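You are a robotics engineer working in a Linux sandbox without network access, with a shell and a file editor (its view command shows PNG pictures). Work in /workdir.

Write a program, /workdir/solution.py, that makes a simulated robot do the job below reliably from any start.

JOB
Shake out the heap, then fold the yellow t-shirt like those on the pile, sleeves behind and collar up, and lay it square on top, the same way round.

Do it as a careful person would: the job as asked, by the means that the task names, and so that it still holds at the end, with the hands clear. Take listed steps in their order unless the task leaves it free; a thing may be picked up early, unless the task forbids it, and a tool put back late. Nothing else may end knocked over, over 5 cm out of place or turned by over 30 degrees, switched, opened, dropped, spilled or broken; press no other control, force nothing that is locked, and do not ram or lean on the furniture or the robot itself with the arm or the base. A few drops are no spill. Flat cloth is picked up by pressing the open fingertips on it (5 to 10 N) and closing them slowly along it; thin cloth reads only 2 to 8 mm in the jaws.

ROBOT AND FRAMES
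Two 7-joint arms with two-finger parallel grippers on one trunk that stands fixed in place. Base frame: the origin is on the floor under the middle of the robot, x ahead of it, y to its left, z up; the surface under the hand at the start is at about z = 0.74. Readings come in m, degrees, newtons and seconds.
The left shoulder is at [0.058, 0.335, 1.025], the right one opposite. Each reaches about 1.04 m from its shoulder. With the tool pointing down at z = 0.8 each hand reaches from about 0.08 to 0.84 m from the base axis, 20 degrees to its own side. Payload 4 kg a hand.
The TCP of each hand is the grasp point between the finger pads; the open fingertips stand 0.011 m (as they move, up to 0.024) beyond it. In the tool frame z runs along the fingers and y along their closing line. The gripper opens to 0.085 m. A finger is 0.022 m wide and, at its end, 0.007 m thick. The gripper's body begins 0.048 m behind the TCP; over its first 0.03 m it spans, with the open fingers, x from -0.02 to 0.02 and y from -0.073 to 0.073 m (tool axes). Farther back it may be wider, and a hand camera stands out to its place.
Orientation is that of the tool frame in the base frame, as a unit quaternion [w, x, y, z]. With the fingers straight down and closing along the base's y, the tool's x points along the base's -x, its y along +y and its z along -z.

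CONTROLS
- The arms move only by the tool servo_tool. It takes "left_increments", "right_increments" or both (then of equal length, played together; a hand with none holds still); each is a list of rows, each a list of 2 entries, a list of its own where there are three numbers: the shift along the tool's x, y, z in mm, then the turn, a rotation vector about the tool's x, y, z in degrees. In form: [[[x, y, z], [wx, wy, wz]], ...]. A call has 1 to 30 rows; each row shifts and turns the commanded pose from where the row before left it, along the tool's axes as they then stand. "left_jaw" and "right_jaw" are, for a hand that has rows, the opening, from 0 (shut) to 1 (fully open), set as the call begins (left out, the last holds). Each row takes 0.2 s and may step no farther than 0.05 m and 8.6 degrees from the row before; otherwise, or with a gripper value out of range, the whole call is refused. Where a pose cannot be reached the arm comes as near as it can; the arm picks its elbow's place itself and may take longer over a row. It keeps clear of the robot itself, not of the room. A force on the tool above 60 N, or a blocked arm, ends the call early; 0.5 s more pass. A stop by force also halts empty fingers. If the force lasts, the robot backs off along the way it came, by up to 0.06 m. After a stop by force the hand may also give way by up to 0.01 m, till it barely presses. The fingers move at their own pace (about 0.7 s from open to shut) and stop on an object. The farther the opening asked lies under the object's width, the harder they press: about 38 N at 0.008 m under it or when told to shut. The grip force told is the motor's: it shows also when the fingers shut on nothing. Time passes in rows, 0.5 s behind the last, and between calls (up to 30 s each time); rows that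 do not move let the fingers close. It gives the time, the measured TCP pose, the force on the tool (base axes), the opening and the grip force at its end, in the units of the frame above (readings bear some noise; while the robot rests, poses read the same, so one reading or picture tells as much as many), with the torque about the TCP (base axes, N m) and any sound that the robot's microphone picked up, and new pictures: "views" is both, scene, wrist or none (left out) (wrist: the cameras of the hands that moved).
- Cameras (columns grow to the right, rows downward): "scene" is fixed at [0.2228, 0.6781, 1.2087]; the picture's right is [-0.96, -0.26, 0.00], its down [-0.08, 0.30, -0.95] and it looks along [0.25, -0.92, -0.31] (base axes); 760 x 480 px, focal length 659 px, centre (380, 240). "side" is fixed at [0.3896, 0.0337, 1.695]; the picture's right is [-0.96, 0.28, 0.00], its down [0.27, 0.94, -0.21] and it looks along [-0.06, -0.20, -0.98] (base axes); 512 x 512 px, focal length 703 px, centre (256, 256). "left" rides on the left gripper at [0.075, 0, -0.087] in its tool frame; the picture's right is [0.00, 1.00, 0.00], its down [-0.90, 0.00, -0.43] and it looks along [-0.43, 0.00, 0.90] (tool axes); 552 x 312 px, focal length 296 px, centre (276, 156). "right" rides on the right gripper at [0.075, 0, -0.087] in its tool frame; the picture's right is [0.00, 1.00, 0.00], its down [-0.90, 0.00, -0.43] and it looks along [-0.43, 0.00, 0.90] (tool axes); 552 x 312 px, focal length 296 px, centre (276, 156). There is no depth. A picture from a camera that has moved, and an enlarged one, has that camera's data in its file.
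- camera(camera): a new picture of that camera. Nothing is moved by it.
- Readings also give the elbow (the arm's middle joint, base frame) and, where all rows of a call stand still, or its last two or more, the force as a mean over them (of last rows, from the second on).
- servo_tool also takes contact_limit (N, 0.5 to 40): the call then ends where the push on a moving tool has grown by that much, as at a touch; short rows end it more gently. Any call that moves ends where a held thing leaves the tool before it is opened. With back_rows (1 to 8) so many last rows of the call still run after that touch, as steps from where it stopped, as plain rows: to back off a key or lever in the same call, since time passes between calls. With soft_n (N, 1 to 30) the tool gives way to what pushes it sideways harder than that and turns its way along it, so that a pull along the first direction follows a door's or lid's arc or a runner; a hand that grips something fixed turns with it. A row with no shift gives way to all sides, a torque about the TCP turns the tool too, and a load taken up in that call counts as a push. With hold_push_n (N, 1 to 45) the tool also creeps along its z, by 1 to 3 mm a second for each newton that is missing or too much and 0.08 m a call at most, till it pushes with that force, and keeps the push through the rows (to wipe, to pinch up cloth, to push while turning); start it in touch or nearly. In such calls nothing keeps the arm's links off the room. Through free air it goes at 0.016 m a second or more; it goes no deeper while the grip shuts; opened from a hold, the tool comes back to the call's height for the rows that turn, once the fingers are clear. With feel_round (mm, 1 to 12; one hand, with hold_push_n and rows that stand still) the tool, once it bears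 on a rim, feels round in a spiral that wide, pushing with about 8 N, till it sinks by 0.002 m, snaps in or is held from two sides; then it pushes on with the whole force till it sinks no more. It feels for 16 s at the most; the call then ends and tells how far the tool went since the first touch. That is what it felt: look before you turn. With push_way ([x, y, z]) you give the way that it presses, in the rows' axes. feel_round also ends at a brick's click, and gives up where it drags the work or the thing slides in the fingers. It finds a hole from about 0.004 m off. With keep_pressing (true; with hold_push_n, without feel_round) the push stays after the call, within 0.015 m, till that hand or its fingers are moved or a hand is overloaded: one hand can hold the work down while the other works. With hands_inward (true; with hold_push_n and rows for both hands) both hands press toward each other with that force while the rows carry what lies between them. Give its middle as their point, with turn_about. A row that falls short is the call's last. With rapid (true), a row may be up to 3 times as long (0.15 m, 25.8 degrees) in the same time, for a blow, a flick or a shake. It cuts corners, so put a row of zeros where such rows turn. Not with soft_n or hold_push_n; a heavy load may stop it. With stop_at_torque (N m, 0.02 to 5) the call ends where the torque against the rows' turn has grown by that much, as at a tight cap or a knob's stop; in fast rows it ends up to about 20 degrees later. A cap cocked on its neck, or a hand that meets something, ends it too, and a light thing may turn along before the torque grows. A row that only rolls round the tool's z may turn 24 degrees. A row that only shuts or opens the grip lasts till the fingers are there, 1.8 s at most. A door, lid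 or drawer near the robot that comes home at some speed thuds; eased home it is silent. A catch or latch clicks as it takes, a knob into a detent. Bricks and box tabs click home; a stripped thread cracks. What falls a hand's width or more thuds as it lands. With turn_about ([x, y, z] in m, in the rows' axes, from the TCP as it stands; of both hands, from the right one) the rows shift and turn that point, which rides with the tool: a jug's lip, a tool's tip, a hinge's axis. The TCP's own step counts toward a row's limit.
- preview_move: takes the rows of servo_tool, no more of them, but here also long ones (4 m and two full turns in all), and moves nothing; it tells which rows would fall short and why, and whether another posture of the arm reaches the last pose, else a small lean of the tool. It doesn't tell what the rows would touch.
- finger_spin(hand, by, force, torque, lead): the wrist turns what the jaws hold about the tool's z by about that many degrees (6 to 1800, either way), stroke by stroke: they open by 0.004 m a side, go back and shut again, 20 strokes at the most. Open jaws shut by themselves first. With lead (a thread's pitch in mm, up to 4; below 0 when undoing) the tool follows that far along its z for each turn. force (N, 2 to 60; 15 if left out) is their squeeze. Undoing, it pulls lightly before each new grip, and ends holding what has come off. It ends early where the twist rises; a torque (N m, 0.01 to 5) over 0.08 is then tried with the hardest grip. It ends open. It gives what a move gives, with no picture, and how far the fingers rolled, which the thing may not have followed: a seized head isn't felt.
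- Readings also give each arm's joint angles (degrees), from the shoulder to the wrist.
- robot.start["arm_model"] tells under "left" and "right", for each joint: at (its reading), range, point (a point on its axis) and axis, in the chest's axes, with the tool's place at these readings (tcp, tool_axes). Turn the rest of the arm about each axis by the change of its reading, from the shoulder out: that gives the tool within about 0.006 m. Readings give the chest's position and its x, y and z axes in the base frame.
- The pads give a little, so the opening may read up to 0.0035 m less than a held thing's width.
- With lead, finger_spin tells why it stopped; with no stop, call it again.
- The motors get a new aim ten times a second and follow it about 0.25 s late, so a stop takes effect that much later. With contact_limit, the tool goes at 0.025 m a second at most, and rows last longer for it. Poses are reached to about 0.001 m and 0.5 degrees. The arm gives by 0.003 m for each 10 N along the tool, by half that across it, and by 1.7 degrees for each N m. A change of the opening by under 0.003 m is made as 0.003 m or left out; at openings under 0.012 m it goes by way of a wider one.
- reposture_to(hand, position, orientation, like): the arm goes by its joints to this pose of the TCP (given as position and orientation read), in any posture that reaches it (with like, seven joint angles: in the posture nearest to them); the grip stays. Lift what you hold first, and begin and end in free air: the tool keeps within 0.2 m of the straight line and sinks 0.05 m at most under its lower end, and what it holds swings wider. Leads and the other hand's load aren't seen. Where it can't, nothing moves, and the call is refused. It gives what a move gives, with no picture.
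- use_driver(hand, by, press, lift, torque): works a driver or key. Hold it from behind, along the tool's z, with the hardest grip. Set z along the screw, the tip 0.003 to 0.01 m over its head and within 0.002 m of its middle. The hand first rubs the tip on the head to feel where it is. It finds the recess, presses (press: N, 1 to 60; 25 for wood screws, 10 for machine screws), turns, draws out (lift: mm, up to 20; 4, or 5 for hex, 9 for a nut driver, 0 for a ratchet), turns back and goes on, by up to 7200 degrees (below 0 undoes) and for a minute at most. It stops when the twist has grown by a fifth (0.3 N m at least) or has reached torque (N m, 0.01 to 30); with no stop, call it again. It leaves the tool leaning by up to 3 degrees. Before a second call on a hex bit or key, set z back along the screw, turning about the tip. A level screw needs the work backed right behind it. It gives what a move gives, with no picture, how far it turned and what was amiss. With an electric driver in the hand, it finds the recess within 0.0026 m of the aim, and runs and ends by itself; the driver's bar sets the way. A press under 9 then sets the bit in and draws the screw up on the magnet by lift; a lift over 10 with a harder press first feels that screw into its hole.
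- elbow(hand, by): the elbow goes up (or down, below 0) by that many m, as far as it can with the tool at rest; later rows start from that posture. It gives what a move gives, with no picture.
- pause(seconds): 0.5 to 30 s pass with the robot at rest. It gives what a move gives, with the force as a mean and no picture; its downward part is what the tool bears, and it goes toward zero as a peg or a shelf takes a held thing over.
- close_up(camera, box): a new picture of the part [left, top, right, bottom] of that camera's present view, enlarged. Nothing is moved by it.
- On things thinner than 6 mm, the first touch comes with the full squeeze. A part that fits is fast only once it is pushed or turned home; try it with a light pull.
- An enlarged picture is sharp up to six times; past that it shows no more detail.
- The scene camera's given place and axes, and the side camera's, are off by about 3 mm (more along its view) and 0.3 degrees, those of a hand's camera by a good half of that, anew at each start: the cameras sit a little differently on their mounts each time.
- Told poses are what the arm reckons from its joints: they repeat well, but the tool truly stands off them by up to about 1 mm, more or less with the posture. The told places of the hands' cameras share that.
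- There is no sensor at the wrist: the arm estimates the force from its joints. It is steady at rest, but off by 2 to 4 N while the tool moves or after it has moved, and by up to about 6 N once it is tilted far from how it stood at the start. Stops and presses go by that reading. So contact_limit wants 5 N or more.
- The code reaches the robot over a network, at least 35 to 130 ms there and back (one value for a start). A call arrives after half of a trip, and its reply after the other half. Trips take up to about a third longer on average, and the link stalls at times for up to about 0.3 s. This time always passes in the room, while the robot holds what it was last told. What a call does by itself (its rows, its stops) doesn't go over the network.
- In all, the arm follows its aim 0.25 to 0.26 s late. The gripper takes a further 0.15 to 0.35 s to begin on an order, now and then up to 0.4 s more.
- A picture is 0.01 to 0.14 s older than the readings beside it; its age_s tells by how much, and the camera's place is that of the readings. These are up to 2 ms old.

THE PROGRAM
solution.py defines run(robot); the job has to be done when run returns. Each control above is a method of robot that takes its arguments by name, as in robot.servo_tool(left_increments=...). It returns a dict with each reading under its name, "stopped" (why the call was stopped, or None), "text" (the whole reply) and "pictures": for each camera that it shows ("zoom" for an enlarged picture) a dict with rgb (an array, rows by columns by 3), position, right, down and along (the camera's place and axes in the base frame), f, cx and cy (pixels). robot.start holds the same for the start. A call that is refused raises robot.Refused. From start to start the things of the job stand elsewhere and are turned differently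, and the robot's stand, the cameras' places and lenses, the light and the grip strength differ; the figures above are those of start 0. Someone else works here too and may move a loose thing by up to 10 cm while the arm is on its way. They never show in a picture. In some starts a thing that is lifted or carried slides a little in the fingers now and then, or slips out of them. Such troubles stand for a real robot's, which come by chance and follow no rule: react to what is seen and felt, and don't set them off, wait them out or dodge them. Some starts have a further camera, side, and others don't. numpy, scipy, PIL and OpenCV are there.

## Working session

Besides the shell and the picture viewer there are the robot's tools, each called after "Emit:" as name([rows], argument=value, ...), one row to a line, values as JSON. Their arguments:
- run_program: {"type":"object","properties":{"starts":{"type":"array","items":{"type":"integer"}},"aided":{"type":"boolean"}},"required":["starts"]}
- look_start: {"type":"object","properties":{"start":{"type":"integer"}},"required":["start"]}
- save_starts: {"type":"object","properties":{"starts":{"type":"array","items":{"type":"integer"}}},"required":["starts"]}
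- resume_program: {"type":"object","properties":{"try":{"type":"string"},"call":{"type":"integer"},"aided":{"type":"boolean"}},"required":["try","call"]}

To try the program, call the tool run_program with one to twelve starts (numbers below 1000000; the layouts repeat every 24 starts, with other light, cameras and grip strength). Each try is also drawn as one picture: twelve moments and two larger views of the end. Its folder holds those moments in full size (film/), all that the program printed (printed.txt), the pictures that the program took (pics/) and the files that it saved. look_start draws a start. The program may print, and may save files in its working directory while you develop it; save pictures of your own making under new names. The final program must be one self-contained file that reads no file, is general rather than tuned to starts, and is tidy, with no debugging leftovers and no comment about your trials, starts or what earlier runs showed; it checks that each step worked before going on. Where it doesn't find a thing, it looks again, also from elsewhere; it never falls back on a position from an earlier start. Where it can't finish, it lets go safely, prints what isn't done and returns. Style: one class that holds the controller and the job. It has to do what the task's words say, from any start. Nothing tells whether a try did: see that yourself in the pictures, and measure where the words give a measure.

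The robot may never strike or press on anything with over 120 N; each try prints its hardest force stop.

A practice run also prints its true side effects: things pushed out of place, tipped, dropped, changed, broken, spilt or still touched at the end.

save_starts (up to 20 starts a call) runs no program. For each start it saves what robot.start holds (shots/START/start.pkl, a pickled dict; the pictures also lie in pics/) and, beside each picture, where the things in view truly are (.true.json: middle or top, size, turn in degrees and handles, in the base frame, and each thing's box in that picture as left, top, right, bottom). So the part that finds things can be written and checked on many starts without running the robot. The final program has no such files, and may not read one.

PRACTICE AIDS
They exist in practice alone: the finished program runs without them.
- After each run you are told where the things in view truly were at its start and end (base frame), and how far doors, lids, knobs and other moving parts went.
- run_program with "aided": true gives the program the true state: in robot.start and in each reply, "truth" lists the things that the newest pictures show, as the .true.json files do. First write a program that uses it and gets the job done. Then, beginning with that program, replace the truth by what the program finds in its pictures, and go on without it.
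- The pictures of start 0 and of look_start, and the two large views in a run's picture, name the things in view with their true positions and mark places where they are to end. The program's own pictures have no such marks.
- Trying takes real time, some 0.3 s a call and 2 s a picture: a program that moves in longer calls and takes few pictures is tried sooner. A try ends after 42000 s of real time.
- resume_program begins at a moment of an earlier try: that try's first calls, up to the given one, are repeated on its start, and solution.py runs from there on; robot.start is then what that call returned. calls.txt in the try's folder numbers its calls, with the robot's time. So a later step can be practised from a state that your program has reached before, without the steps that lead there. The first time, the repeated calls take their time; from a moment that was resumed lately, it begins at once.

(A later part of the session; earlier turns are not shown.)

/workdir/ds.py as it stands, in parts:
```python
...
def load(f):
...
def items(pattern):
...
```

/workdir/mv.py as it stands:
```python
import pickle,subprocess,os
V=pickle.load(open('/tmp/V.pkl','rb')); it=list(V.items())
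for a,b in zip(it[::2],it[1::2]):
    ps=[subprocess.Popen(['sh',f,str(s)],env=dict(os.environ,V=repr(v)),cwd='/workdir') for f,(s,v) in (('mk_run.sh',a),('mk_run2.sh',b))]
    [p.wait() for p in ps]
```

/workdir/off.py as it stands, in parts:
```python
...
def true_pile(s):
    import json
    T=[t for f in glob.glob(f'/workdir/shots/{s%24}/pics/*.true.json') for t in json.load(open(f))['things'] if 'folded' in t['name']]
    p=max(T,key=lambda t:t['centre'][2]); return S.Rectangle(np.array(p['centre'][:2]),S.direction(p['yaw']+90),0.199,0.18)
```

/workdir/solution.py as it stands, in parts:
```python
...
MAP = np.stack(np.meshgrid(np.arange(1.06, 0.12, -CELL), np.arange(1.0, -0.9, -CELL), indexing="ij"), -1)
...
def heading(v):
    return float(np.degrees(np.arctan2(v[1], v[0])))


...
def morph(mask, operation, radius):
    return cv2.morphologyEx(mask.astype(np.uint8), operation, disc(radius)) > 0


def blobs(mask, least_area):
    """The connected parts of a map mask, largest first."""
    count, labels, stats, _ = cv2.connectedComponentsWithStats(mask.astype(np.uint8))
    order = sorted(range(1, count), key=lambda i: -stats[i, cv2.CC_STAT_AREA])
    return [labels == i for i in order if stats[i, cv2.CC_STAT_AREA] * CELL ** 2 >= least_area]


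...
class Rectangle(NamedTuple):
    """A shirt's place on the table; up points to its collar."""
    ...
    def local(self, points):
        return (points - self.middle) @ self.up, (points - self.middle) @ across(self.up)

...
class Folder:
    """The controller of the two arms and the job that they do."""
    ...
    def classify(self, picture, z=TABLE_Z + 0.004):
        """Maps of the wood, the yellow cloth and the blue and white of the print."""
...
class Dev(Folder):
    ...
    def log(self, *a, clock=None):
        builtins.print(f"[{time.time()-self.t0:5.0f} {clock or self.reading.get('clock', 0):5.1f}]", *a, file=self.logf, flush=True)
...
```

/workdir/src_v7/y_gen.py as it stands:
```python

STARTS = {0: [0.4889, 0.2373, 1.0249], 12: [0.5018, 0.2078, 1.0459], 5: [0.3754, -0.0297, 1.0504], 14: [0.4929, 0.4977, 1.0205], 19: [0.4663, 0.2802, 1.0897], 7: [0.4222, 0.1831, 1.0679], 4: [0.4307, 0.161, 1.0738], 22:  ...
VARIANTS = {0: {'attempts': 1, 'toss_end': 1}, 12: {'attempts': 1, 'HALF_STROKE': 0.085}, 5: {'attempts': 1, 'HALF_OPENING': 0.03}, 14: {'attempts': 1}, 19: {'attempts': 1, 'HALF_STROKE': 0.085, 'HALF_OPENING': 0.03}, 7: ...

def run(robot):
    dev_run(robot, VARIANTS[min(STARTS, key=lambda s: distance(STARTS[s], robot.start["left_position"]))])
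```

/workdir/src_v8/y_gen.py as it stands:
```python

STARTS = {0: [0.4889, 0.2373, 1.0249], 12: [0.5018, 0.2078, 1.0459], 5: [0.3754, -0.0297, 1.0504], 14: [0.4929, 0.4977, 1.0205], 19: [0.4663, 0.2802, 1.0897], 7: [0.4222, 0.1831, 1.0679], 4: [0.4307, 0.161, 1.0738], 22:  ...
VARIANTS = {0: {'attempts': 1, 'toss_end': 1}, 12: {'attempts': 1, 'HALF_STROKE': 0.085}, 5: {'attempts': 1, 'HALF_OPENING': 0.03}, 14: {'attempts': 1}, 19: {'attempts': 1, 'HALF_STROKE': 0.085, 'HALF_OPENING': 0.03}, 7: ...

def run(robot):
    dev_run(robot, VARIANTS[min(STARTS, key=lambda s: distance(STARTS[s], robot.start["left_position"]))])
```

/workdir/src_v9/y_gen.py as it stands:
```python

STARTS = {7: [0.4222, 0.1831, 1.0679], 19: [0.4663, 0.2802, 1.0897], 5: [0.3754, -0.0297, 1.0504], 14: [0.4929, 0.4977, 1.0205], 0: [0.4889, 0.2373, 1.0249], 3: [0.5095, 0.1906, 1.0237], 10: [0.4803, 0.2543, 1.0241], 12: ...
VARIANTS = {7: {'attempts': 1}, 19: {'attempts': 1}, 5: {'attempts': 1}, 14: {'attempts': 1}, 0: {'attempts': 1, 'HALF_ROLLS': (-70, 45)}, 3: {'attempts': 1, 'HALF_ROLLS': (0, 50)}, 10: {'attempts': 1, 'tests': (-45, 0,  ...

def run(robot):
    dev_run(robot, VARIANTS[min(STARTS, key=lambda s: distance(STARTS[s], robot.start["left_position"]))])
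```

```bash
cd /workdir; cat mk_mock.py; diff mk_mock.py mk_mock2.py; cat mk_run2.sh
```

```text
import sys,os,pickle,numpy as np,cv2,json,glob
sys.path.insert(0,'/workdir'); os.chdir('/workdir')
from mock import *
import solution as S, off
def poly(R,P):
    m=np.zeros(S.MAP.shape[:2],np.uint8); cv2.fillPoly(m,[np.array([S.cell_of(R.point(*p))[::-1] for p in P]).round().astype(np.int32)],1)
    return dict(shirt=m>0,blue=m>9,image=np.dstack([m*200]*3))
def tee(R,sides=()):
    h=R.length/2
    full=[(-h,.143),(h-.155,.145),(h-.16,.185),(h-.095,.21),(h-.05,.145),(h,.05),(h-.01,0)]; st=[(-h,.087),(h-.02,.087),(h,.05),(h-.01,0)]
    return poly(R,(st if 1 in sides else full)+[(a,-b) for a,b in (st if -1 in sides else full)[::-1]])
GEO={5:(.36,-.782,.286),14:(.41,-.238,.824),4:(.362,-.48,.58),16:(.36,-.584,.482),21:(.214,-.532,.534),6:(.21,-.534,.538),13:(.212,-.586,.484),12:(.262,-.482,.58),8:(.312,-.456,.532),0:(.21,-.53,.53),1:(.21,-.53,.53),11:(.26,-.53,.53),15:(.21,-.48,.48),20:(.26,-.484,.584),23:(.262,-.584,.486),17:(.26,-.48,.48),10:(.26,-.5,.5),9:(.31,-.6,.45),19:(.36,-.48,.48),22:(.36,-.53,.53)}
GEO.update({7:(.36,-.478,.582),10:(.264,-.482,.582),11:(.214,-.536,.534),15:(.26,-.482,.576),17:(.214,-.486,.58),19:(.36,-.484,.582),22:(.314,-.538,.534)})
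for s in map(int,sys.argv[1:]):
    os.chdir('/workdir'); m=Mock([]); m.render=lambda h:{}; T=off.true_pile(s); near,right,left=GEO.get(s,(.31,-.53,.53))
    heap=[t for f in glob.glob(f'shots/{s}/pics/*.true.json') for t in json.load(open(f))['things'] if t['name']=='yellow t-shirt'][0]
    os.makedirs(f'/tmp/mock/{s}',exist_ok=True); os.chdir(f'/tmp/mock/{s}')
    d=S.Dev(m); d.V={}; n=[0]; low=[9,None]; wall=[-9]
    send=d.send
    def spy(poses,*a,**k):
        for h,seq in poses.items():
            for p,R in seq:
                b=p+R.apply(S.HAND_BALLS[1:,:3]); r=S.HAND_BALLS[1:,3]; g=np.maximum(b[:,2]-r-0.789,T.outside(b[:,:2])-r).min(); g=min(g,(b[:,2]-r-.74).min()+.01)
                if g<low[0]: low[:]=g,(n[0],h)
                wall[:]=max(tuple(wall),((b[:,0]+r).max()-near-.572,n[0]))
        return send(poses,*a,**k)
    d.send=spy; d.snap=lambda n:None
    def survey():
        d.withdraw(); d.near,d.far,d.right_end,d.left_end,d.pile,d.pile_top=near,near+.572,right,left,T._replace(length=.186,width=.174),.789
        hand='left' if T.middle[1]>.1 else 'right'; d.picture_over(T.middle+[0,.16 if T.middle[1]<S.SHOULDER[hand][1] else -.16],hand); d.picture_over(T.middle); d.choose_places()
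    d.survey=survey; d.measure_pile=lambda p:None; d.lies_square=lambda:bool(d.picture_over(T.middle)) or d.V.update(carried=1) or True
    second=lambda:S.Rectangle(np.array([d.near+.17,d.work_y]),S.direction(177),.385,.285)
    def look():
        y=d.work_y; hand='left' if y>0 else 'right'; y=np.clip(y,S.SHOULDER[hand][1]-.22,S.SHOULDER[hand][1]+.22)
        d.picture_from(hand,(np.array([max(d.near+0.075,0.32),y,1.32]),180.0*S.SIDE[hand],(30,0))); n[0]+=1; p=d.flat_place
        who=sys._getframe(1); name=who.f_code.co_name
        if name=='shake_out': v=tee(second()) if n[0]<3 or p is None else tee(p)
        elif name=='fold_side': v=tee(p,((1,) if who.f_locals['side']==1 else (1,-1))[:2 if not len(who.f_locals['marks']) else -1])
        else: v=tee(S.Rectangle(p.point(-.095+d.drawn,0),-p.up,.2,.17),(1,-1)); v['blue']=v['shirt']
        d.view=v; return v
    oc=np.array(heap['own_corners'])[:,:2]
    d.find_corners=lambda m:[(c+.01*S.unit(c-heap['centre'][:2]),S.unit(c-heap['centre'][:2]),.01) for c in oc[2:]]
    d.follow=lambda fr,*a:fr
    carry=d.carry
    d.by=None; d.flat_place=None; combs=[0]
    def smooth(v,p):
        return True
    d.is_smooth=smooth; spread=d.spread
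    def sp(view,corners,closing,goals,start,hang):
        r=spread(view,corners,closing,goals,start,hang)
        if r and hang>.31: e=np.mean(goals,axis=0); u=S.unit(start-e); d.flat_place=S.Rectangle(e+u*.1925,u,.385,.285)
        return r
    d.spread=sp; bd=d.best_draw
    def bd2(s): d.drawn=bd(s); return d.drawn
    d.best_draw=bd2; d.V.update(eval(os.environ.get('V','{}'))); S.__dict__.update({k:v for k,v in d.V.items() if k.isupper()})
    d.look=look; d.find_collar=lambda v,s:s.points(np.array([[.19,.05],[.19,-.05]])); d.find_hem=lambda v,l=None: None if n[0]==1 else second() if n[0]==2 or d.flat_place is None else d.flat_place
    try: d.work(1); res='ok'
    except Exception as e: import traceback; res=traceback.format_exc()[-160:]
    L=open('log.txt').read().splitlines()
    P=[eval(l.split('PINCH')[1]) for l in L if 'PINCH' in l]
    print(s,res,round(m.clock),d.flat_place and round(S.heading(d.flat_place.up)),len(d.flat_places),'gap',round(low[0],3),low[1],'wall',round(wall[0],3),wall[1],' '.join('/'.join(f"{v[1]}:{v[2]}" for v in p.values()) for p in P),*[l[13:] for l in L if 'PRINT' in l],'BY',d.by,'draw',getattr(d,'drawn',None),*[l[13:60] for l in L if 'NOTE test' in l],sum('NOPLAN' in l for l in L),flush=True)
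17c17
<     os.makedirs(f'/tmp/mock/{s}',exist_ok=True); os.chdir(f'/tmp/mock/{s}')
---
>     os.makedirs('/tmp/mock2',exist_ok=True); os.chdir('/tmp/mock2')
38c38
<         elif name=='fold_side': v=tee(p,((1,) if who.f_locals['side']==1 else (1,-1))[:2 if not len(who.f_locals['marks']) else -1])
---
>         elif name=='fold_side': v=tee(p,((1,) if who.f_locals['side']==1 else (1,-1))[:2 if not who.f_locals['marks'] else -1])
timeout 570 python3 mk_mock2.py "$@" 2>&1 | cut -c1-220 | awk '/^IK/{n++; if(n<2)print; next}{print $0, (n?"(IK x" n ")":""); n=0}'
```

```bash
cd /workdir; sed -i "s/\[:2 if not len(who.f_locals\['marks'\]) else -1\]/[:2 if who.f_locals['folded']>=2 else -1]/; s/np.array(\[\[.19,.05\],\[.19,-.05\]\])/np.array([[.194,.045],[.187,-.045]])/" mk_mock.py; cp mk_mock.py mk_mock2.py; timeout 575 python3 mv.py 2>&1 | tail -40
```

```text
14 ok 153 160 4 gap 0.005 (2, 'right') wall -0.041 2 0:0/-60:45 30:45/0:6 0:0 0:6 0:0 0:21 0:18/0:0 0:0/0:21 BY None draw 0.12 2 
21 ok 127 -135 14 gap 0.042 (1, 'left') wall -0.006 6 0:0/0:0 0:0/0:0 0:0/0:0 0:0/0:0 0:0/0:0 0:0/0:0 BY None draw 0.04 0 
1 ok 127 -135 13 gap 0.024 (5, 'right') wall -0.02 2 0:0/0:0 0:0/0:0 0:0/0:0 0:0/0:0 0:0/0:0 0:0/0:0 BY None draw 0.04 0 
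8 ok 128 -135 4 gap 0.024 (1, 'right') wall -0.048 1 0:0/0:3 0:0/0:0 0:0/0:15 0:0/0:0 0:0/0:0 0:0/0:0 BY None draw 0.12 0 
5 ok 129 145 12 gap 0.015 (1, 'right') wall -0.036 4 0:12/0:0 0:0/0:0 0:0/0:0 0:0/10:24 0:0/0:0 0:0/0:0 BY None draw 0.12 0 
10 ok 128 -135 7 gap 0.032 (1, 'right') wall -0.004 6 0:0/0:0 0:0/0:0 0:0/0:0 0:0/0:0 0:0/0:0 0:0/0:0 BY None draw 0.1 0 
2 ok 128 -135 11 gap 0.035 (1, 'right') wall -0.047 1 0:0/0:0 0:0/0:0 0:0/0:12 0:0/0:0 0:0/0:0 0:0/0:0 BY None draw 0.12 0 
13 ok 127 -135 14 gap 0.019 (1, 'right') wall 0.001 6 0:0/0:0 0:0/0:0 0:0/0:0 0:0/0:0 0:0/0:0 0:0/0:0 BY None draw 0.02 0 
11 ok 129 -135 14 gap 0.032 (1, 'right') wall -0.014 6 0:0/0:0 0:0/0:0 0:0/0:0 0:0/0:0 0:0/0:0 0:0/0:0 BY None draw 0.04 0 
18 ok 128 -135 5 gap 0.014 (1, 'right') wall -0.047 1 0:0/0:0 0:0/0:0 0:0/0:12 0:0/0:0 0:0/0:0 0:0/0:0 BY None draw 0.08 0 
9 ok 127 -135 12 gap 0.032 (1, 'right') wall -0.013 3 0:0/0:0 0:0/0:0 0:0/0:18 0:0/0:0 0:0/0:0 0:0/0:0 BY None draw 0.12 0 
17 ok 129 -135 3 gap 0.024 (5, 'right') wall -0.027 1 0:0/0:0 0:0/0:0 0:0/0:0 0:0/0:0 0:0/0:0 0:0/0:0 BY None draw 0.04 0 
```

```bash
cd /workdir; sh mk.sh src/y_gen.py; tail -5 solution.py | cut -c1-200
```

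```text
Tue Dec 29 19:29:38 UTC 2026
STARTS = {14: [0.4929, 0.4977, 1.0205], 21: [0.4416, 0.1289, 1.0847], 8: [0.4909, 0.2335, 1.0337], 1: [0.4973, 0.2191, 1.0215], 10: [0.4803, 0.2543, 1.0241], 5: [0.3754, -0.0297, 1.0504], 2: [0.4976, 
VARIANTS = {14: {'attempts': 1, 'spreads': 6}, 21: {'attempts': 1, 'spreads': 6}, 8: {'attempts': 1, 'spreads': 6}, 1: {'attempts': 1, 'spreads': 6}, 10: {'attempts': 1, 'spreads': 6}, 5: {'attempts':

def run(robot):
    dev_run(robot, VARIANTS[min(STARTS, key=lambda s: distance(STARTS[s], robot.start["left_position"]))])
```

Emit:
run_program(starts=[14,21,8,1,10,5,2,13,18,11,17,9], aided=true)

```text
start 14: the program ran to its end; ended at 242 s after 118 calls; force stops 0; side effects: none; picture: runs/020_start14/film.png
truly, at the start (base frame, m): yellow t-shirt middle [0.655, 0.341, 0.774], its own corners (two of the hem, then the upper outer ends) [[0.554, 0.315, 0.742], [0.648, 0.309, 0.741], [0.733, 0.284, 0.743], [0.614, 0.436, 0.741]], the middle of its top edge [0.751, 0.388, 0.751], 23% lying open; folded yellow t-shirt middle [0.659, 0.026, 0.778], turned -114.0 degrees; folded yellow t-shirt middle [0.659, 0.027, 0.758], turned -116.0 degrees
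truly, at the end (base frame, m): yellow t-shirt middle [0.649, 0.038, 0.801], its own corners (two of the hem, then the upper outer ends) [[0.744, 0.039, 0.801], [0.665, -0.033, 0.801], [0.652, -0.047, 0.808], [0.704, 0.078, 0.798]], the middle of its top edge [0.737, -0.001, 0.791], 29% lying open; folded yellow t-shirt middle [0.659, 0.026, 0.778], turned -114.0 degrees; folded yellow t-shirt middle [0.659, 0.027, 0.758], turned -116.0 degrees; pile board middle [0.663, 0.027, 0.744], turned -115.0 degrees

start 21: the program ran to its end; ended at 223 s after 89 calls; force stops 0; side effects: none; picture: runs/020_start21/film.png
truly, at the start (base frame, m): yellow t-shirt middle [0.552, 0.013, 0.774], its own corners (two of the hem, then the upper outer ends) [[0.463, -0.041, 0.742], [0.556, -0.02, 0.741], [0.644, -0.019, 0.743], [0.486, 0.093, 0.741]], the middle of its top edge [0.631, 0.085, 0.751], 22% lying open; folded yellow t-shirt middle [0.512, -0.292, 0.778], turned -59.0 degrees; folded yellow t-shirt middle [0.512, -0.29, 0.758], turned -61.0 degrees; pile board middle [0.514, -0.289, 0.744], turned -60.0 degrees
truly, at the end (base frame, m): yellow t-shirt middle [0.503, -0.292, 0.802], its own corners (two of the hem, then the upper outer ends) [[0.553, -0.221, 0.8], [0.558, -0.29, 0.805], [0.551, -0.305, 0.806], [0.517, -0.256, 0.793]], the middle of its top edge [0.58, -0.24, 0.79], 29% lying open; folded yellow t-shirt middle [0.512, -0.292, 0.778], turned -59.0 degrees; folded yellow t-shirt middle [0.512, -0.29, 0.758], turned -61.0 degrees; pile board middle [0.514, -0.289, 0.744], turned -60.0 degrees
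 but not neatly")
<run_path>.GiveUp: the shirt lies on the pile, but not neatly

start 8: the program ran to its end; ended at 284 s after 115 calls; force stops 0; side effects: none; picture: runs/020_start8/film.png
truly, at the start (base frame, m): yellow t-shirt middle [0.622, 0.042, 0.774], its own corners (two of the hem, then the upper outer ends) [[0.52, 0.018, 0.742], [0.615, 0.01, 0.741], [0.7, -0.016, 0.743], [0.583, 0.138, 0.741]], the middle of its top edge [0.718, 0.087, 0.751], 22% lying open; folded yellow t-shirt middle [0.582, -0.26, 0.778], turned -100.0 degrees; folded yellow t-shirt middle [0.584, -0.259, 0.758], turned -101.0 degrees; pile board middle [0.586, -0.259, 0.744], turned -100.0 degrees
truly, at the end (base frame, m): yellow t-shirt middle [0.577, -0.252, 0.802], its own corners (two of the hem, then the upper outer ends) [[0.666, -0.243, 0.799], [0.652, -0.298, 0.798], [0.607, -0.276, 0.794], [0.639, -0.199, 0.799]], the middle of its top edge [0.661, -0.275, 0.798], 29% lying open; folded yellow t-shirt middle [0.582, -0.26, 0.778], turned -100.0 degrees; folded yellow t-shirt middle [0.585, -0.259, 0.758], turned -101.0 degrees; pile board middle [0.586, -0.259, 0.744], turned -100.0 degrees
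 but not neatly")
<run_path>.GiveUp: the shirt lies on the pile, but not neatly

start 1: the program ran to its end; ended at 227 s after 89 calls; force stops 0; side effects: none; picture: runs/020_start1/film.png
truly, at the start (base frame, m): yellow t-shirt middle [0.535, -0.056, 0.774], its own corners (two of the hem, then the upper outer ends) [[0.431, -0.067, 0.742], [0.524, -0.087, 0.741], [0.605, -0.124, 0.743], [0.509, 0.044, 0.741]], the middle of its top edge [0.637, -0.024, 0.751], 23% lying open; folded yellow t-shirt middle [0.409, -0.268, 0.778], turned -68.0 degrees; folded yellow t-shirt middle [0.41, -0.261, 0.758], turned -70.0 degrees; pile board middle [0.411, -0.265, 0.744], turned -69.0 degrees
truly, at the end (base frame, m): yellow t-shirt middle [0.399, -0.268, 0.802], its own corners (two of the hem, then the upper outer ends) [[0.449, -0.24, 0.797], [0.467, -0.268, 0.799], [0.462, -0.305, 0.799], [0.436, -0.222, 0.801]], the middle of its top edge [0.484, -0.23, 0.79], 27% lying open; folded yellow t-shirt middle [0.409, -0.268, 0.778], turned -68.0 degrees; folded yellow t-shirt middle [0.41, -0.261, 0.758], turned -70.0 degrees; pile board middle [0.411, -0.265, 0.744], turned -69.0 degrees

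start 10: the program ran to its end; ended at 203 s after 87 calls; force stops 0; side effects: none; picture: runs/020_start10/film.png
truly, at the start (base frame, m): yellow t-shirt middle [0.474, 0.029, 0.774], its own corners (two of the hem, then the upper outer ends) [[0.37, 0.036, 0.742], [0.458, 0.0, 0.741], [0.531, -0.05, 0.743], [0.465, 0.132, 0.741]], the middle of its top edge [0.58, 0.044, 0.751], 23% lying open; folded yellow t-shirt middle [0.629, -0.23, 0.778], turned -80.0 degrees; folded yellow t-shirt middle [0.632, -0.224, 0.758], turned -81.0 degrees; pile board middle [0.632, -0.228, 0.744], turned -80.0 degrees
truly, at the end (base frame, m): yellow t-shirt middle [0.624, -0.231, 0.801], its own corners (two of the hem, then the upper outer ends) [[0.678, -0.204, 0.798], [0.681, -0.28, 0.798], [0.678, -0.244, 0.796], [0.668, -0.183, 0.802]], the middle of its top edge [0.722, -0.202, 0.79], 30% lying open; folded yellow t-shirt middle [0.629, -0.23, 0.778], turned -80.0 degrees; folded yellow t-shirt middle [0.632, -0.224, 0.758], turned -81.0 degrees; pile board middle [0.632, -0.228, 0.744], turned -80.0 degrees

start 5: the program ran to its end; ended at 215 s after 95 calls; force stops 0; side effects: none; picture: runs/020_start5/film.png
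truly, at the start (base frame, m): yellow t-shirt middle [0.652, -0.287, 0.774], its own corners (two of the hem, then the upper outer ends) [[0.552, -0.317, 0.742], [0.647, -0.319, 0.741], [0.733, -0.34, 0.743], [0.607, -0.194, 0.741]], the middle of its top edge [0.745, -0.235, 0.751], 22% lying open; folded yellow t-shirt middle [0.624, -0.517, 0.778], turned -77.0 degrees; folded yellow t-shirt middle [0.626, -0.51, 0.758], turned -79.0 degrees; pile board middle [0.627, -0.515, 0.744], turned -78.0 degrees
truly, at the end (base frame, m): yellow t-shirt middle [0.615, -0.52, 0.803], its own corners (two of the hem, then the upper outer ends) [[0.678, -0.513, 0.807], [0.691, -0.544, 0.8], [0.678, -0.55, 0.797], [0.637, -0.503, 0.804]], the middle of its top edge [0.704, -0.484, 0.798], 28% lying open; folded yellow t-shirt middle [0.624, -0.517, 0.778], turned -77.0 degrees; folded yellow t-shirt middle [0.626, -0.51, 0.758], turned -79.0 degrees; pile board middle [0.627, -0.515, 0.744], turned -78.0 degrees

start 2: the program ran to its end; ended at 221 s after 87 calls; force stops 0; side effects: none; picture: runs/020_start2/film.png
truly, at the start (base frame, m): yellow t-shirt middle [0.604, 0.017, 0.774], its own corners (two of the hem, then the upper outer ends) [[0.503, -0.008, 0.742], [0.597, -0.015, 0.741], [0.682, -0.041, 0.743], [0.564, 0.113, 0.741]], the middle of its top edge [0.7, 0.063, 0.751], 23% lying open; folded yellow t-shirt middle [0.489, -0.303, 0.778], turned -78.0 degrees; folded yellow t-shirt middle [0.492, -0.296, 0.758], turned -79.0 degrees; pile board middle [0.492, -0.3, 0.744], turned -78.0 degrees
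truly, at the end (base frame, m): yellow t-shirt middle [0.482, -0.301, 0.802], its own corners (two of the hem, then the upper outer ends) [[0.544, -0.256, 0.798], [0.537, -0.315, 0.799], [0.548, -0.325, 0.802], [0.517, -0.259, 0.797]], the middle of its top edge [0.58, -0.286, 0.79], 29% lying open; folded yellow t-shirt middle [0.489, -0.303, 0.778], turned -78.0 degrees; folded yellow t-shirt middle [0.492, -0.296, 0.758], turned -79.0 degrees; pile board middle [0.492, -0.3, 0.744], turned -78.0 degrees

start 13: the program ran to its end; ended at 220 s after 89 calls; force stops 0; side effects: none; picture: runs/020_start13/film.png
truly, at the start (base frame, m): yellow t-shirt middle [0.531, -0.044, 0.774], its own corners (two of the hem, then the upper outer ends) [[0.43, -0.069, 0.742], [0.524, -0.076, 0.741], [0.609, -0.102, 0.743], [0.491, 0.052, 0.741]], the middle of its top edge [0.627, 0.002, 0.751], 23% lying open; folded yellow t-shirt middle [0.558, -0.279, 0.778], turned -79.0 degrees; folded yellow t-shirt middle [0.56, -0.272, 0.758], turned -81.0 degrees; pile board middle [0.561, -0.276, 0.744], turned -80.0 degrees
truly, at the end (base frame, m): yellow t-shirt middle [0.543, -0.276, 0.803], its own corners (two of the hem, then the upper outer ends) [[0.587, -0.248, 0.796], [0.592, -0.296, 0.803], [0.605, -0.313, 0.802], [0.579, -0.232, 0.809]], the middle of its top edge [0.639, -0.254, 0.79], 28% lying open; folded yellow t-shirt middle [0.558, -0.279, 0.778], turned -79.0 degrees; folded yellow t-shirt middle [0.56, -0.272, 0.758], turned -81.0 degrees; pile board middle [0.561, -0.276, 0.744], turned -80.0 degrees

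start 18: the program ran to its end; ended at 212 s after 87 calls; force stops 0; side effects: none; picture: runs/020_start18/film.png
truly, at the start (base frame, m): yellow t-shirt middle [0.523, 0.037, 0.774], its own corners (two of the hem, then the upper outer ends) [[0.42, 0.048, 0.742], [0.507, 0.009, 0.741], [0.578, -0.044, 0.743], [0.519, 0.14, 0.741]], the middle of its top edge [0.63, 0.048, 0.751], 23% lying open; folded yellow t-shirt middle [0.567, -0.262, 0.778], turned -91.0 degrees; folded yellow t-shirt middle [0.57, -0.26, 0.758], turned -93.0 degrees; pile board middle [0.57, -0.261, 0.744], turned -92.0 degrees
truly, at the end (base frame, m): yellow t-shirt middle [0.557, -0.26, 0.803], its own corners (two of the hem, then the upper outer ends) [[0.61, -0.251, 0.797], [0.581, -0.302, 0.806], [0.625, -0.293, 0.79], [0.603, -0.246, 0.805]], the middle of its top edge [0.664, -0.253, 0.79], 30% lying open; folded yellow t-shirt middle [0.567, -0.262, 0.778], turned -91.0 degrees; folded yellow t-shirt middle [0.57, -0.26, 0.758], turned -93.0 degrees; pile board middle [0.57, -0.261, 0.744], turned -92.0 degrees

start 11: the program ran to its end; ended at 231 s after 91 calls; force stops 0; side effects: none; picture: runs/020_start11/film.png
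truly, at the start (base frame, m): yellow t-shirt middle [0.443, 0.011, 0.774], its own corners (two of the hem, then the upper outer ends) [[0.339, 0.005, 0.742], [0.431, -0.02, 0.741], [0.51, -0.06, 0.743], [0.422, 0.112, 0.741]], the middle of its top edge [0.546, 0.038, 0.751], 23% lying open; folded yellow t-shirt middle [0.588, -0.276, 0.778], turned -123.0 degrees; folded yellow t-shirt middle [0.586, -0.272, 0.758], turned -124.0 degrees; pile board middle [0.592, -0.276, 0.744], turned -124.0 degrees
truly, at the end (base frame, m): yellow t-shirt middle [0.584, -0.268, 0.802], its own corners (two of the hem, then the upper outer ends) [[0.645, -0.299, 0.802], [0.609, -0.33, 0.797], [0.611, -0.33, 0.8], [0.62, -0.269, 0.801]], the middle of its top edge [0.662, -0.32, 0.79], 28% lying open; folded yellow t-shirt middle [0.588, -0.276, 0.778], turned -123.0 degrees; folded yellow t-shirt middle [0.586, -0.272, 0.758], turned -125.0 degrees; pile board middle [0.592, -0.276, 0.744], turned -124.0 degrees

start 17: the program ran to its end; ended at 215 s after 89 calls; force stops 0; side effects: none; picture: runs/020_start17/film.png
truly, at the start (base frame, m): yellow t-shirt middle [0.541, 0.043, 0.774], its own corners (two of the hem, then the upper outer ends) [[0.446, 0.001, 0.742], [0.54, 0.011, 0.741], [0.628, 0.001, 0.743], [0.485, 0.131, 0.741]], the middle of its top edge [0.627, 0.106, 0.751], 23% lying open; folded yellow t-shirt middle [0.492, -0.182, 0.778], turned -99.0 degrees; folded yellow t-shirt middle [0.494, -0.18, 0.758], turned -101.0 degrees; pile board middle [0.496, -0.181, 0.744], turned -100.0 degrees
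truly, at the end (base frame, m): yellow t-shirt middle [0.478, -0.174, 0.804], its own corners (two of the hem, then the upper outer ends) [[0.544, -0.153, 0.801], [0.534, -0.227, 0.806], [0.516, -0.237, 0.801], [0.512, -0.13, 0.805]], the middle of its top edge [0.551, -0.168, 0.791], 26% lying open; folded yellow t-shirt middle [0.492, -0.182, 0.778], turned -99.0 degrees; folded yellow t-shirt middle [0.494, -0.18, 0.758], turned -101.0 degrees; pile board middle [0.496, -0.181, 0.744], turned -100.0 degrees
 but not neatly")
<run_path>.GiveUp: the shirt lies on the pile, but not neatly

start 9: the program ran to its end; ended at 206 s after 88 calls; force stops 0; side effects: none; picture: runs/020_start9/film.png
truly, at the start (base frame, m): yellow t-shirt middle [0.501, -0.099, 0.774], its own corners (two of the hem, then the upper outer ends) [[0.398, -0.115, 0.742], [0.491, -0.131, 0.741], [0.573, -0.164, 0.743], [0.47, 0.0, 0.741]], the middle of its top edge [0.601, -0.062, 0.751], 23% lying open; folded yellow t-shirt middle [0.648, -0.341, 0.778], turned -70.0 degrees; folded yellow t-shirt middle [0.649, -0.334, 0.758], turned -71.0 degrees; pile board middle [0.651, -0.338, 0.744], turned -71.0 degrees
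truly, at the end (base frame, m): yellow t-shirt middle [0.636, -0.345, 0.803], its own corners (two of the hem, then the upper outer ends) [[0.675, -0.323, 0.805], [0.697, -0.357, 0.799], [0.717, -0.369, 0.796], [0.647, -0.293, 0.81]], the middle of its top edge [0.723, -0.297, 0.792], 30% lying open; folded yellow t-shirt middle [0.648, -0.341, 0.778], turned -70.0 degrees; folded yellow t-shirt middle [0.649, -0.334, 0.758], turned -71.0 degrees; pile board middle [0.651, -0.338, 0.744], turned -71.0 degrees
```

```bash
cd /workdir; python3 po.py '020_*'; python3 cr.py '020_*'; python3 fw.py '020_*'; grep -h "smooth\|PRINT" runs/020_*/log.txt | cut -c1-120; N=1 python3 ba.py '020_*'
```

```text
020_1   stripN   1 crease-strip   -0 | waves aside   8 turn  -2 low  26 N  -1 | end sun  10  16 turn   1 over  7
020_10  stripN   0 crease-strip    0 | waves aside   1 turn   1 low  35 N   6 | end sun  21  10 turn   3 over 14
020_11  stripN   4 crease-strip    4 | waves aside   6 turn   2 low  22 N -10 | end sun  11  12 turn   1 over 12
020_13  stripN   9 crease-strip   -3 | waves aside   4 turn  -1 low  34 N   9 | end sun  13  12 turn  -1 over 12
020_14  stripN  -2 crease-strip    5 | waves aside  13 turn   6 low  14 N  -2 | end sun   1  16 turn   1 over 18
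020_17  stripN   8 crease-strip   -4 | waves aside  -2 turn   3 low  19 N  17 | end sun   2  14 turn   6 over 25
020_18  stripN   1 crease-strip    1 | waves aside  -1 turn   4 low  33 N   2 | end sun  19  10 turn   2 over 17
020_2   stripN  10 crease-strip   -1 | waves aside   0 turn  -3 low  28 N   2 | end sun  14   7 turn  -3 over 16
020_21  stripN  -0 crease-strip    0 | waves aside   1 turn   1 low  22 N  -3 | end sun   9   8 turn   4 over 22
020_5   stripN   8 crease-strip    0 | waves aside  10 turn   3 low  18 N   2 | end sun   5  14 turn   4 over 11
020_8   stripN  -4 crease-strip   -2 | waves aside   5 turn  -2 low   9 N  -4 | end sun  -1  12 turn  -0 over 22
020_9   stripN  -5 crease-strip   -5 | waves aside -10 turn   5 low  30 N  12 | end sun  13   4 turn   7 over 19
020_1   dh 1.4 N -1 mid -3 | 1r at 156 edge  88  87  87  92  94 N  0> -3 | 1r at 158 edge  82  85  85  85  81 N -2> -1
020_10  dh 2.1 N  5 mid  1 | 1r at 158 edge  89  92  91  93  88 N  8>  4 | 1r at 161 edge  85  87  86  90  89 N -1>  4
020_11  dh 1.8 N  1 mid -3 | 1r at 152 edge  95 101  92  93  88 N  4>  0 | 1r at 159 edge  83  83  84  86  82 N  1>  2
020_13  dh 0.7 N -1 mid -3 | 1r at 151 edge  93 102  94  93  94 N  5>  1 | 1r at 163 edge  82  82  83  85  84 N -2> -1
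020_14  dh 1.4 N -1 mid -2 | 3l at 153 edge  90  95  93  96  90 N  1> -3 | 2l at 156 edge  93 100  99 101  81 N -6> -5
020_17  dh 2.5 N -2 mid -3 | 1r at 149 edge  90  88  87  87  81 N -3> -3 | 1r at 165 edge  86  89  90  95  98 N -2> -4
020_18  dh 3.1 N  2 mid -4 | 1r at 148 edge  91  90  87  87  77 N  3> -0 | 1r at 167 edge  92  89  90  91  89 N  3>  3
020_2   dh 3.7 N  1 mid -4 | 1r at 143 edge  89 104  89  90  85 N  0> -1 | 1r at 161 edge  87  85  86  92  92 N -1> -0
020_21  dh 2.0 N  1 mid -2 | 1r at 149 edge  87  89  87  89  86 N  2> -1 | 1r at 161 edge  89  93  91  92  90 N -5> -1
020_5   dh 1.3 N -2 mid -3 | 2l at 142 edge  98  99  91  94  89 N  6> -2 | 1l at 166 edge  82  80  80  83  83 N  1>  1
020_8   dh 1.0 N  4 mid -2 | 1r at 165 edge  99 104 101 102  96 N  8>  3 | 2r at 165 edge  81  99 101  99  77 N -4>  2
020_9   dh 1.3 N  4 mid -3 | 1r at 153 edge  87  88  86  87  81 N  7>  5 | 1r at 157 edge  90  92  91  94  95 N  4>  4
020_1   sW0.168 pW0.167                grips 7.2 7.9  top L 93 R 83 low L 87 R 80 T sun  10  16 turn   1 over  7
020_10  sW0.168 pW0.168                grips 7.3 7.6  top L 97 R101 low L 86 R 87 T sun  21  10 turn   3 over 14
020_11  sW0.166 pW0.166                grips 5.6 6.4  top L 98 R 87 low L 91 R 81 T sun  11  12 turn   1 over 12
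020_13  sW0.172 pW0.172                grips 9.6 7.7  top L 97 R 83 low L 86 R 83 T sun  13  12 turn  -1 over 12
020_14  sW0.185 pW0.187                grips 6.5 6.5  top L101 R 94 low L104 R 96 T sun   1  16 turn   1 over 18
020_17  sW0.172 pW0.169                grips 9.2 5.6  top L112 R 86 low L 85 R 82 F sun   2  14 turn   6 over 25
020_18  sW0.169 pW0.165                grips 7.9 7.9  top L103 R 84 low L 86 R 84 T sun  19  10 turn   2 over 17
020_2   sW0.167 pW0.164                grips 8.1 8.4  top L102 R 92 low L 86 R 81 T sun  14   7 turn  -3 over 16
020_21  sW0.173 pW0.174                grips 6.0 8.1  top L108 R 86 low L 91 R 83 F sun   9   8 turn   4 over 22
020_5   sW0.160 pW0.160                grips 6.7 6.1  top L 97 R 93 low L 80 R 81 T sun   5  14 turn   4 over 11
020_8   sW0.182 pW0.176                grips 6.4 6.7  top L107 R 98 low L 99 R 85 F sun  -1  12 turn  -0 over 22
020_9   sW0.170 pW0.168                grips 8.1 6.8  top L106 R 91 low L 82 R 86 T sun  13   4 turn   7 over 19
[ 4346 226.3] NOTE smooth 0.02
[ 4347 226.3] NOTE smooth 0.02
[ 3914 202.3] NOTE smooth 0.016
[ 3915 202.3] NOTE smooth 0.016
[ 4366 229.5] NOTE smooth 0.017
[ 4366 229.5] NOTE smooth 0.017
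[ 4197 218.7] NOTE smooth 0.037
[ 4198 218.7] NOTE smooth 0.037
[ 4612 240.4] NOTE smooth 0.048
[ 4612 240.4] NOTE smooth 0.048
[ 4506 214.1] NOTE smooth 0.027
[ 4551 211.1] NOTE smooth 0.014
[ 4551 211.1] NOTE smooth 0.014
[ 4289 219.8] NOTE smooth 0.028
[ 4289 219.8] NOTE smooth 0.028
[ 4256 222.4] NOTE smooth 0.013
[ 4451 214.0] NOTE smooth 0.004
[ 4451 214.0] NOTE smooth 0.004
[  859  56.8] PRINT Shaking out anew: the cloth is not in the fingers
[ 3625 190.8] PRINT Looking at the side anew: the cloth is not in the fingers
[ 5172 283.7] NOTE smooth 0.013
[ 3983 205.2] NOTE smooth 0.014
[ 3984 205.2] NOTE smooth 0.014
```

View /workdir/v/m.png

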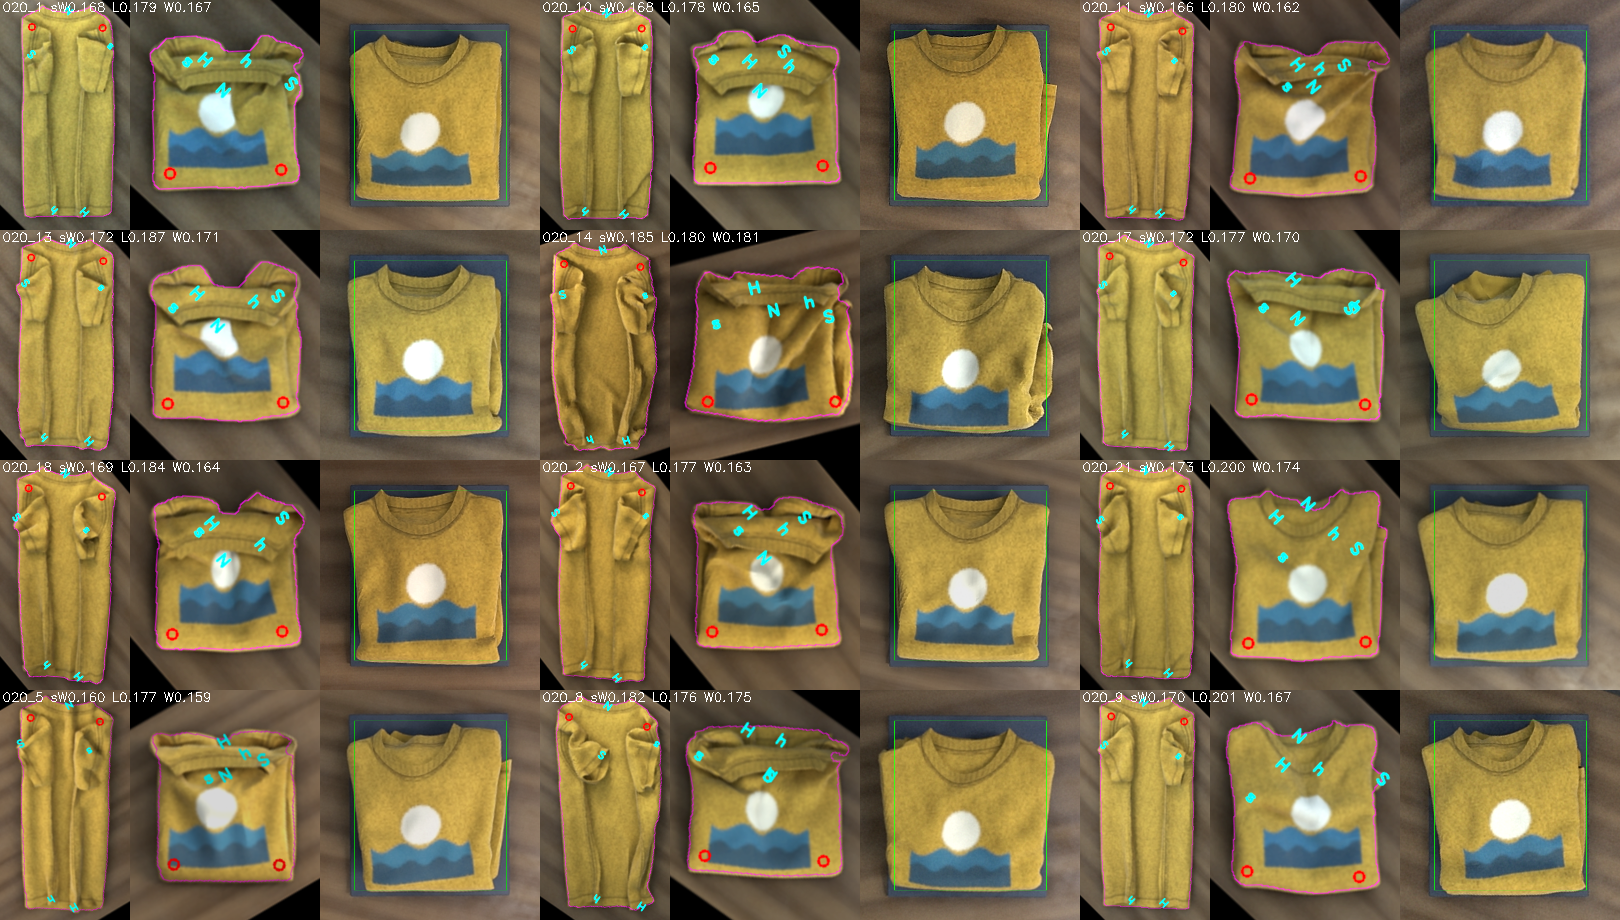

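```bash
cd /workdir; cat > eo.py <<'E'
"""end offsets against the true top shirt: eo.py glob"""
import sys,glob,re,numpy as np,cv2
import solution as S, off
rows=[]
for g in sys.argv[1:]:
  for d in sorted(glob.glob('runs/'+g)):
    s=int(d.split('start')[1]); T=off.true_pile(s); ends=sorted(glob.glob(d+'/endpic*.npz'),key=lambda f:int(re.findall(r'\d+',f)[-1])); i=0
    for l in open(d+'/log.txt'):
        if 'TRUTH end' in l:
            t=eval(l.split('TRUTH end')[1]); z=dict(np.load(ends[i])); i+=1; P=z['pile']; pile=S.Rectangle(P[:2],P[2:4],P[4],P[5])
            f=S.Folder.__new__(S.Folder); v=f.classify(z,P[6]+.012); m=S.blobs(S.morph(v['yellow'],cv2.MORPH_OPEN,.002),0)[0]; a,b=T.local(S.MAP[m])
            r=[*T.local(pile.middle),np.radians(S.heading(pile.up)-S.heading(T.up))*57.3/1e3,*(T.local(np.array(t['centre'][:2])) if t else (0,0)),*(T.local(np.array(t['neck'][:2])) if t else (0,0)),a.max(),a.min(),b.max(),b.min(),np.ptp(a),np.ptp(b)]
            rows.append(r); print(d[5:].ljust(12),' '.join('%5.0f'%(1e3*x) for x in r), t and {k:v for k,v in t.items() if k in('size',)})
print(' '*12,' '.join(n.rjust(5) for n in 'pAl pAs pTurn cAl cAs nAl nAs top bot left right len wid'.split())); print('mean'.ljust(12),' '.join('%5.1f'%(1e3*x) for x in np.mean(rows,0))); print('sd'.ljust(12),' '.join('%5.1f'%(1e3*x) for x in np.std(rows,0)))
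E
python3 eo.py '020_*'; grep "TRUTH end" runs/020_start1/log.txt; python3 -c "
import json,glob
for t in json.load(open(glob.glob('shots/1/pics/*right.true.json')[0]))['things']: print(t)"
```

```text
020_start1       2     2    -1    -9     4    84     7    94   -98    95   -82   192   176 {}
020_start10      4     1     0    -5    -0    96    11   107   -96    99   -99   203   199 {}
020_start11      2     1    -1    -8     5    86     3    95   -97    99   -87   192   186 {}
020_start13      2    -0    -1   -14     6    84     9    94  -103    95   -83   197   179 {}
020_start14      2    -0    -1   -14     7    82     7    92   -95   104   -98   187   202 {}
020_start17      4     2    -1   -15     6    56    23    91   -97   113   -85   188   198 {}
020_start18      4     3    -1   -10     2    97    11   106  -100   105   -81   206   186 {}
020_start2       2     2    -0    -6     3    93    -2    99   -98   105   -89   197   194 {}
020_start21      4     3    -1    -8     5    85    10    96   -96   110   -83   192   193 {}
020_start5       2    -0    -1    -9    -1    85    14    93   -98    96   -94   191   190 {}
020_start8       3     1     0    -6     7    80    -1    91   -95   110   -98   186   208 {}
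020_start9       4    -1    -1   -13     0    86    16   102  -100   105   -88   202   193 {}
               pAl   pAs pTurn   cAl   cAs   nAl   nAs   top   bot  left right   len   wid
mean           2.9   1.0  -0.7  -9.8   3.6  84.5   9.0  96.6 -97.9 103.0 -89.0 194.6 192.0
sd             1.0   1.3   0.4   3.3   2.6  10.0   6.7   5.3   2.3   5.9   6.5   6.2   8.8
[ 4347 226.3] TRUTH end {'name': 'yellow t-shirt', 'centre': [0.399, -0.268, 0.802], 'corners': [[0.29, -0.222, 0.796], [0.35, -0.374, 0.802], [0.516, -0.314, 0.803], [0.442, -0.155, 0.805]], 'top_z': 0.822, 'own_corners': [[0.449, -0.24, 0.797], [0.467, -0.268, 0.799], [0.462, -0.305, 0.799], [0.436, -0.222, 0.801]], 'lies_open': 0.27, 'neck': [0.484, -0.23, 0.79]}
{'name': 'yellow t-shirt', 'centre': [0.535, -0.056, 0.774], 'corners': [[0.438, -0.1, 0.744], [0.603, -0.136, 0.752], [0.637, -0.021, 0.742], [0.503, 0.057, 0.745]], 'top_z': 0.854, 'own_corners': [[0.431, -0.067, 0.742], [0.524, -0.087, 0.741], [0.605, -0.124, 0.743], [0.509, 0.044, 0.741]], 'lies_open': 0.23, 'neck': [0.637, -0.024, 0.751], 'box': [285, 72, 414, 200]}
{'name': 'folded yellow t-shirt', 'centre': [0.409, -0.268, 0.778], 'size': [0.18, 0.199, 0.02], 'yaw': -68.0, 'tilt': 0, 'foot_top_z': [0.768, 0.789], 'box': [93, 0, 267, 135]}
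{'name': 'folded yellow t-shirt', 'centre': [0.41, -0.261, 0.758], 'size': [0.18, 0.199, 0.02], 'yaw': -70.0, 'tilt': 0, 'foot_top_z': [0.745, 0.77], 'box': [195, 0, 270, 131]}
{'name': 'pile board', 'centre': [0.411, -0.265, 0.744], 'size': [0.21, 0.24, 0.008], 'yaw': -69.0, 'tilt': 0, 'foot_top_z': [0.74, 0.748], 'box': [80, 0, 295, 155]}
```

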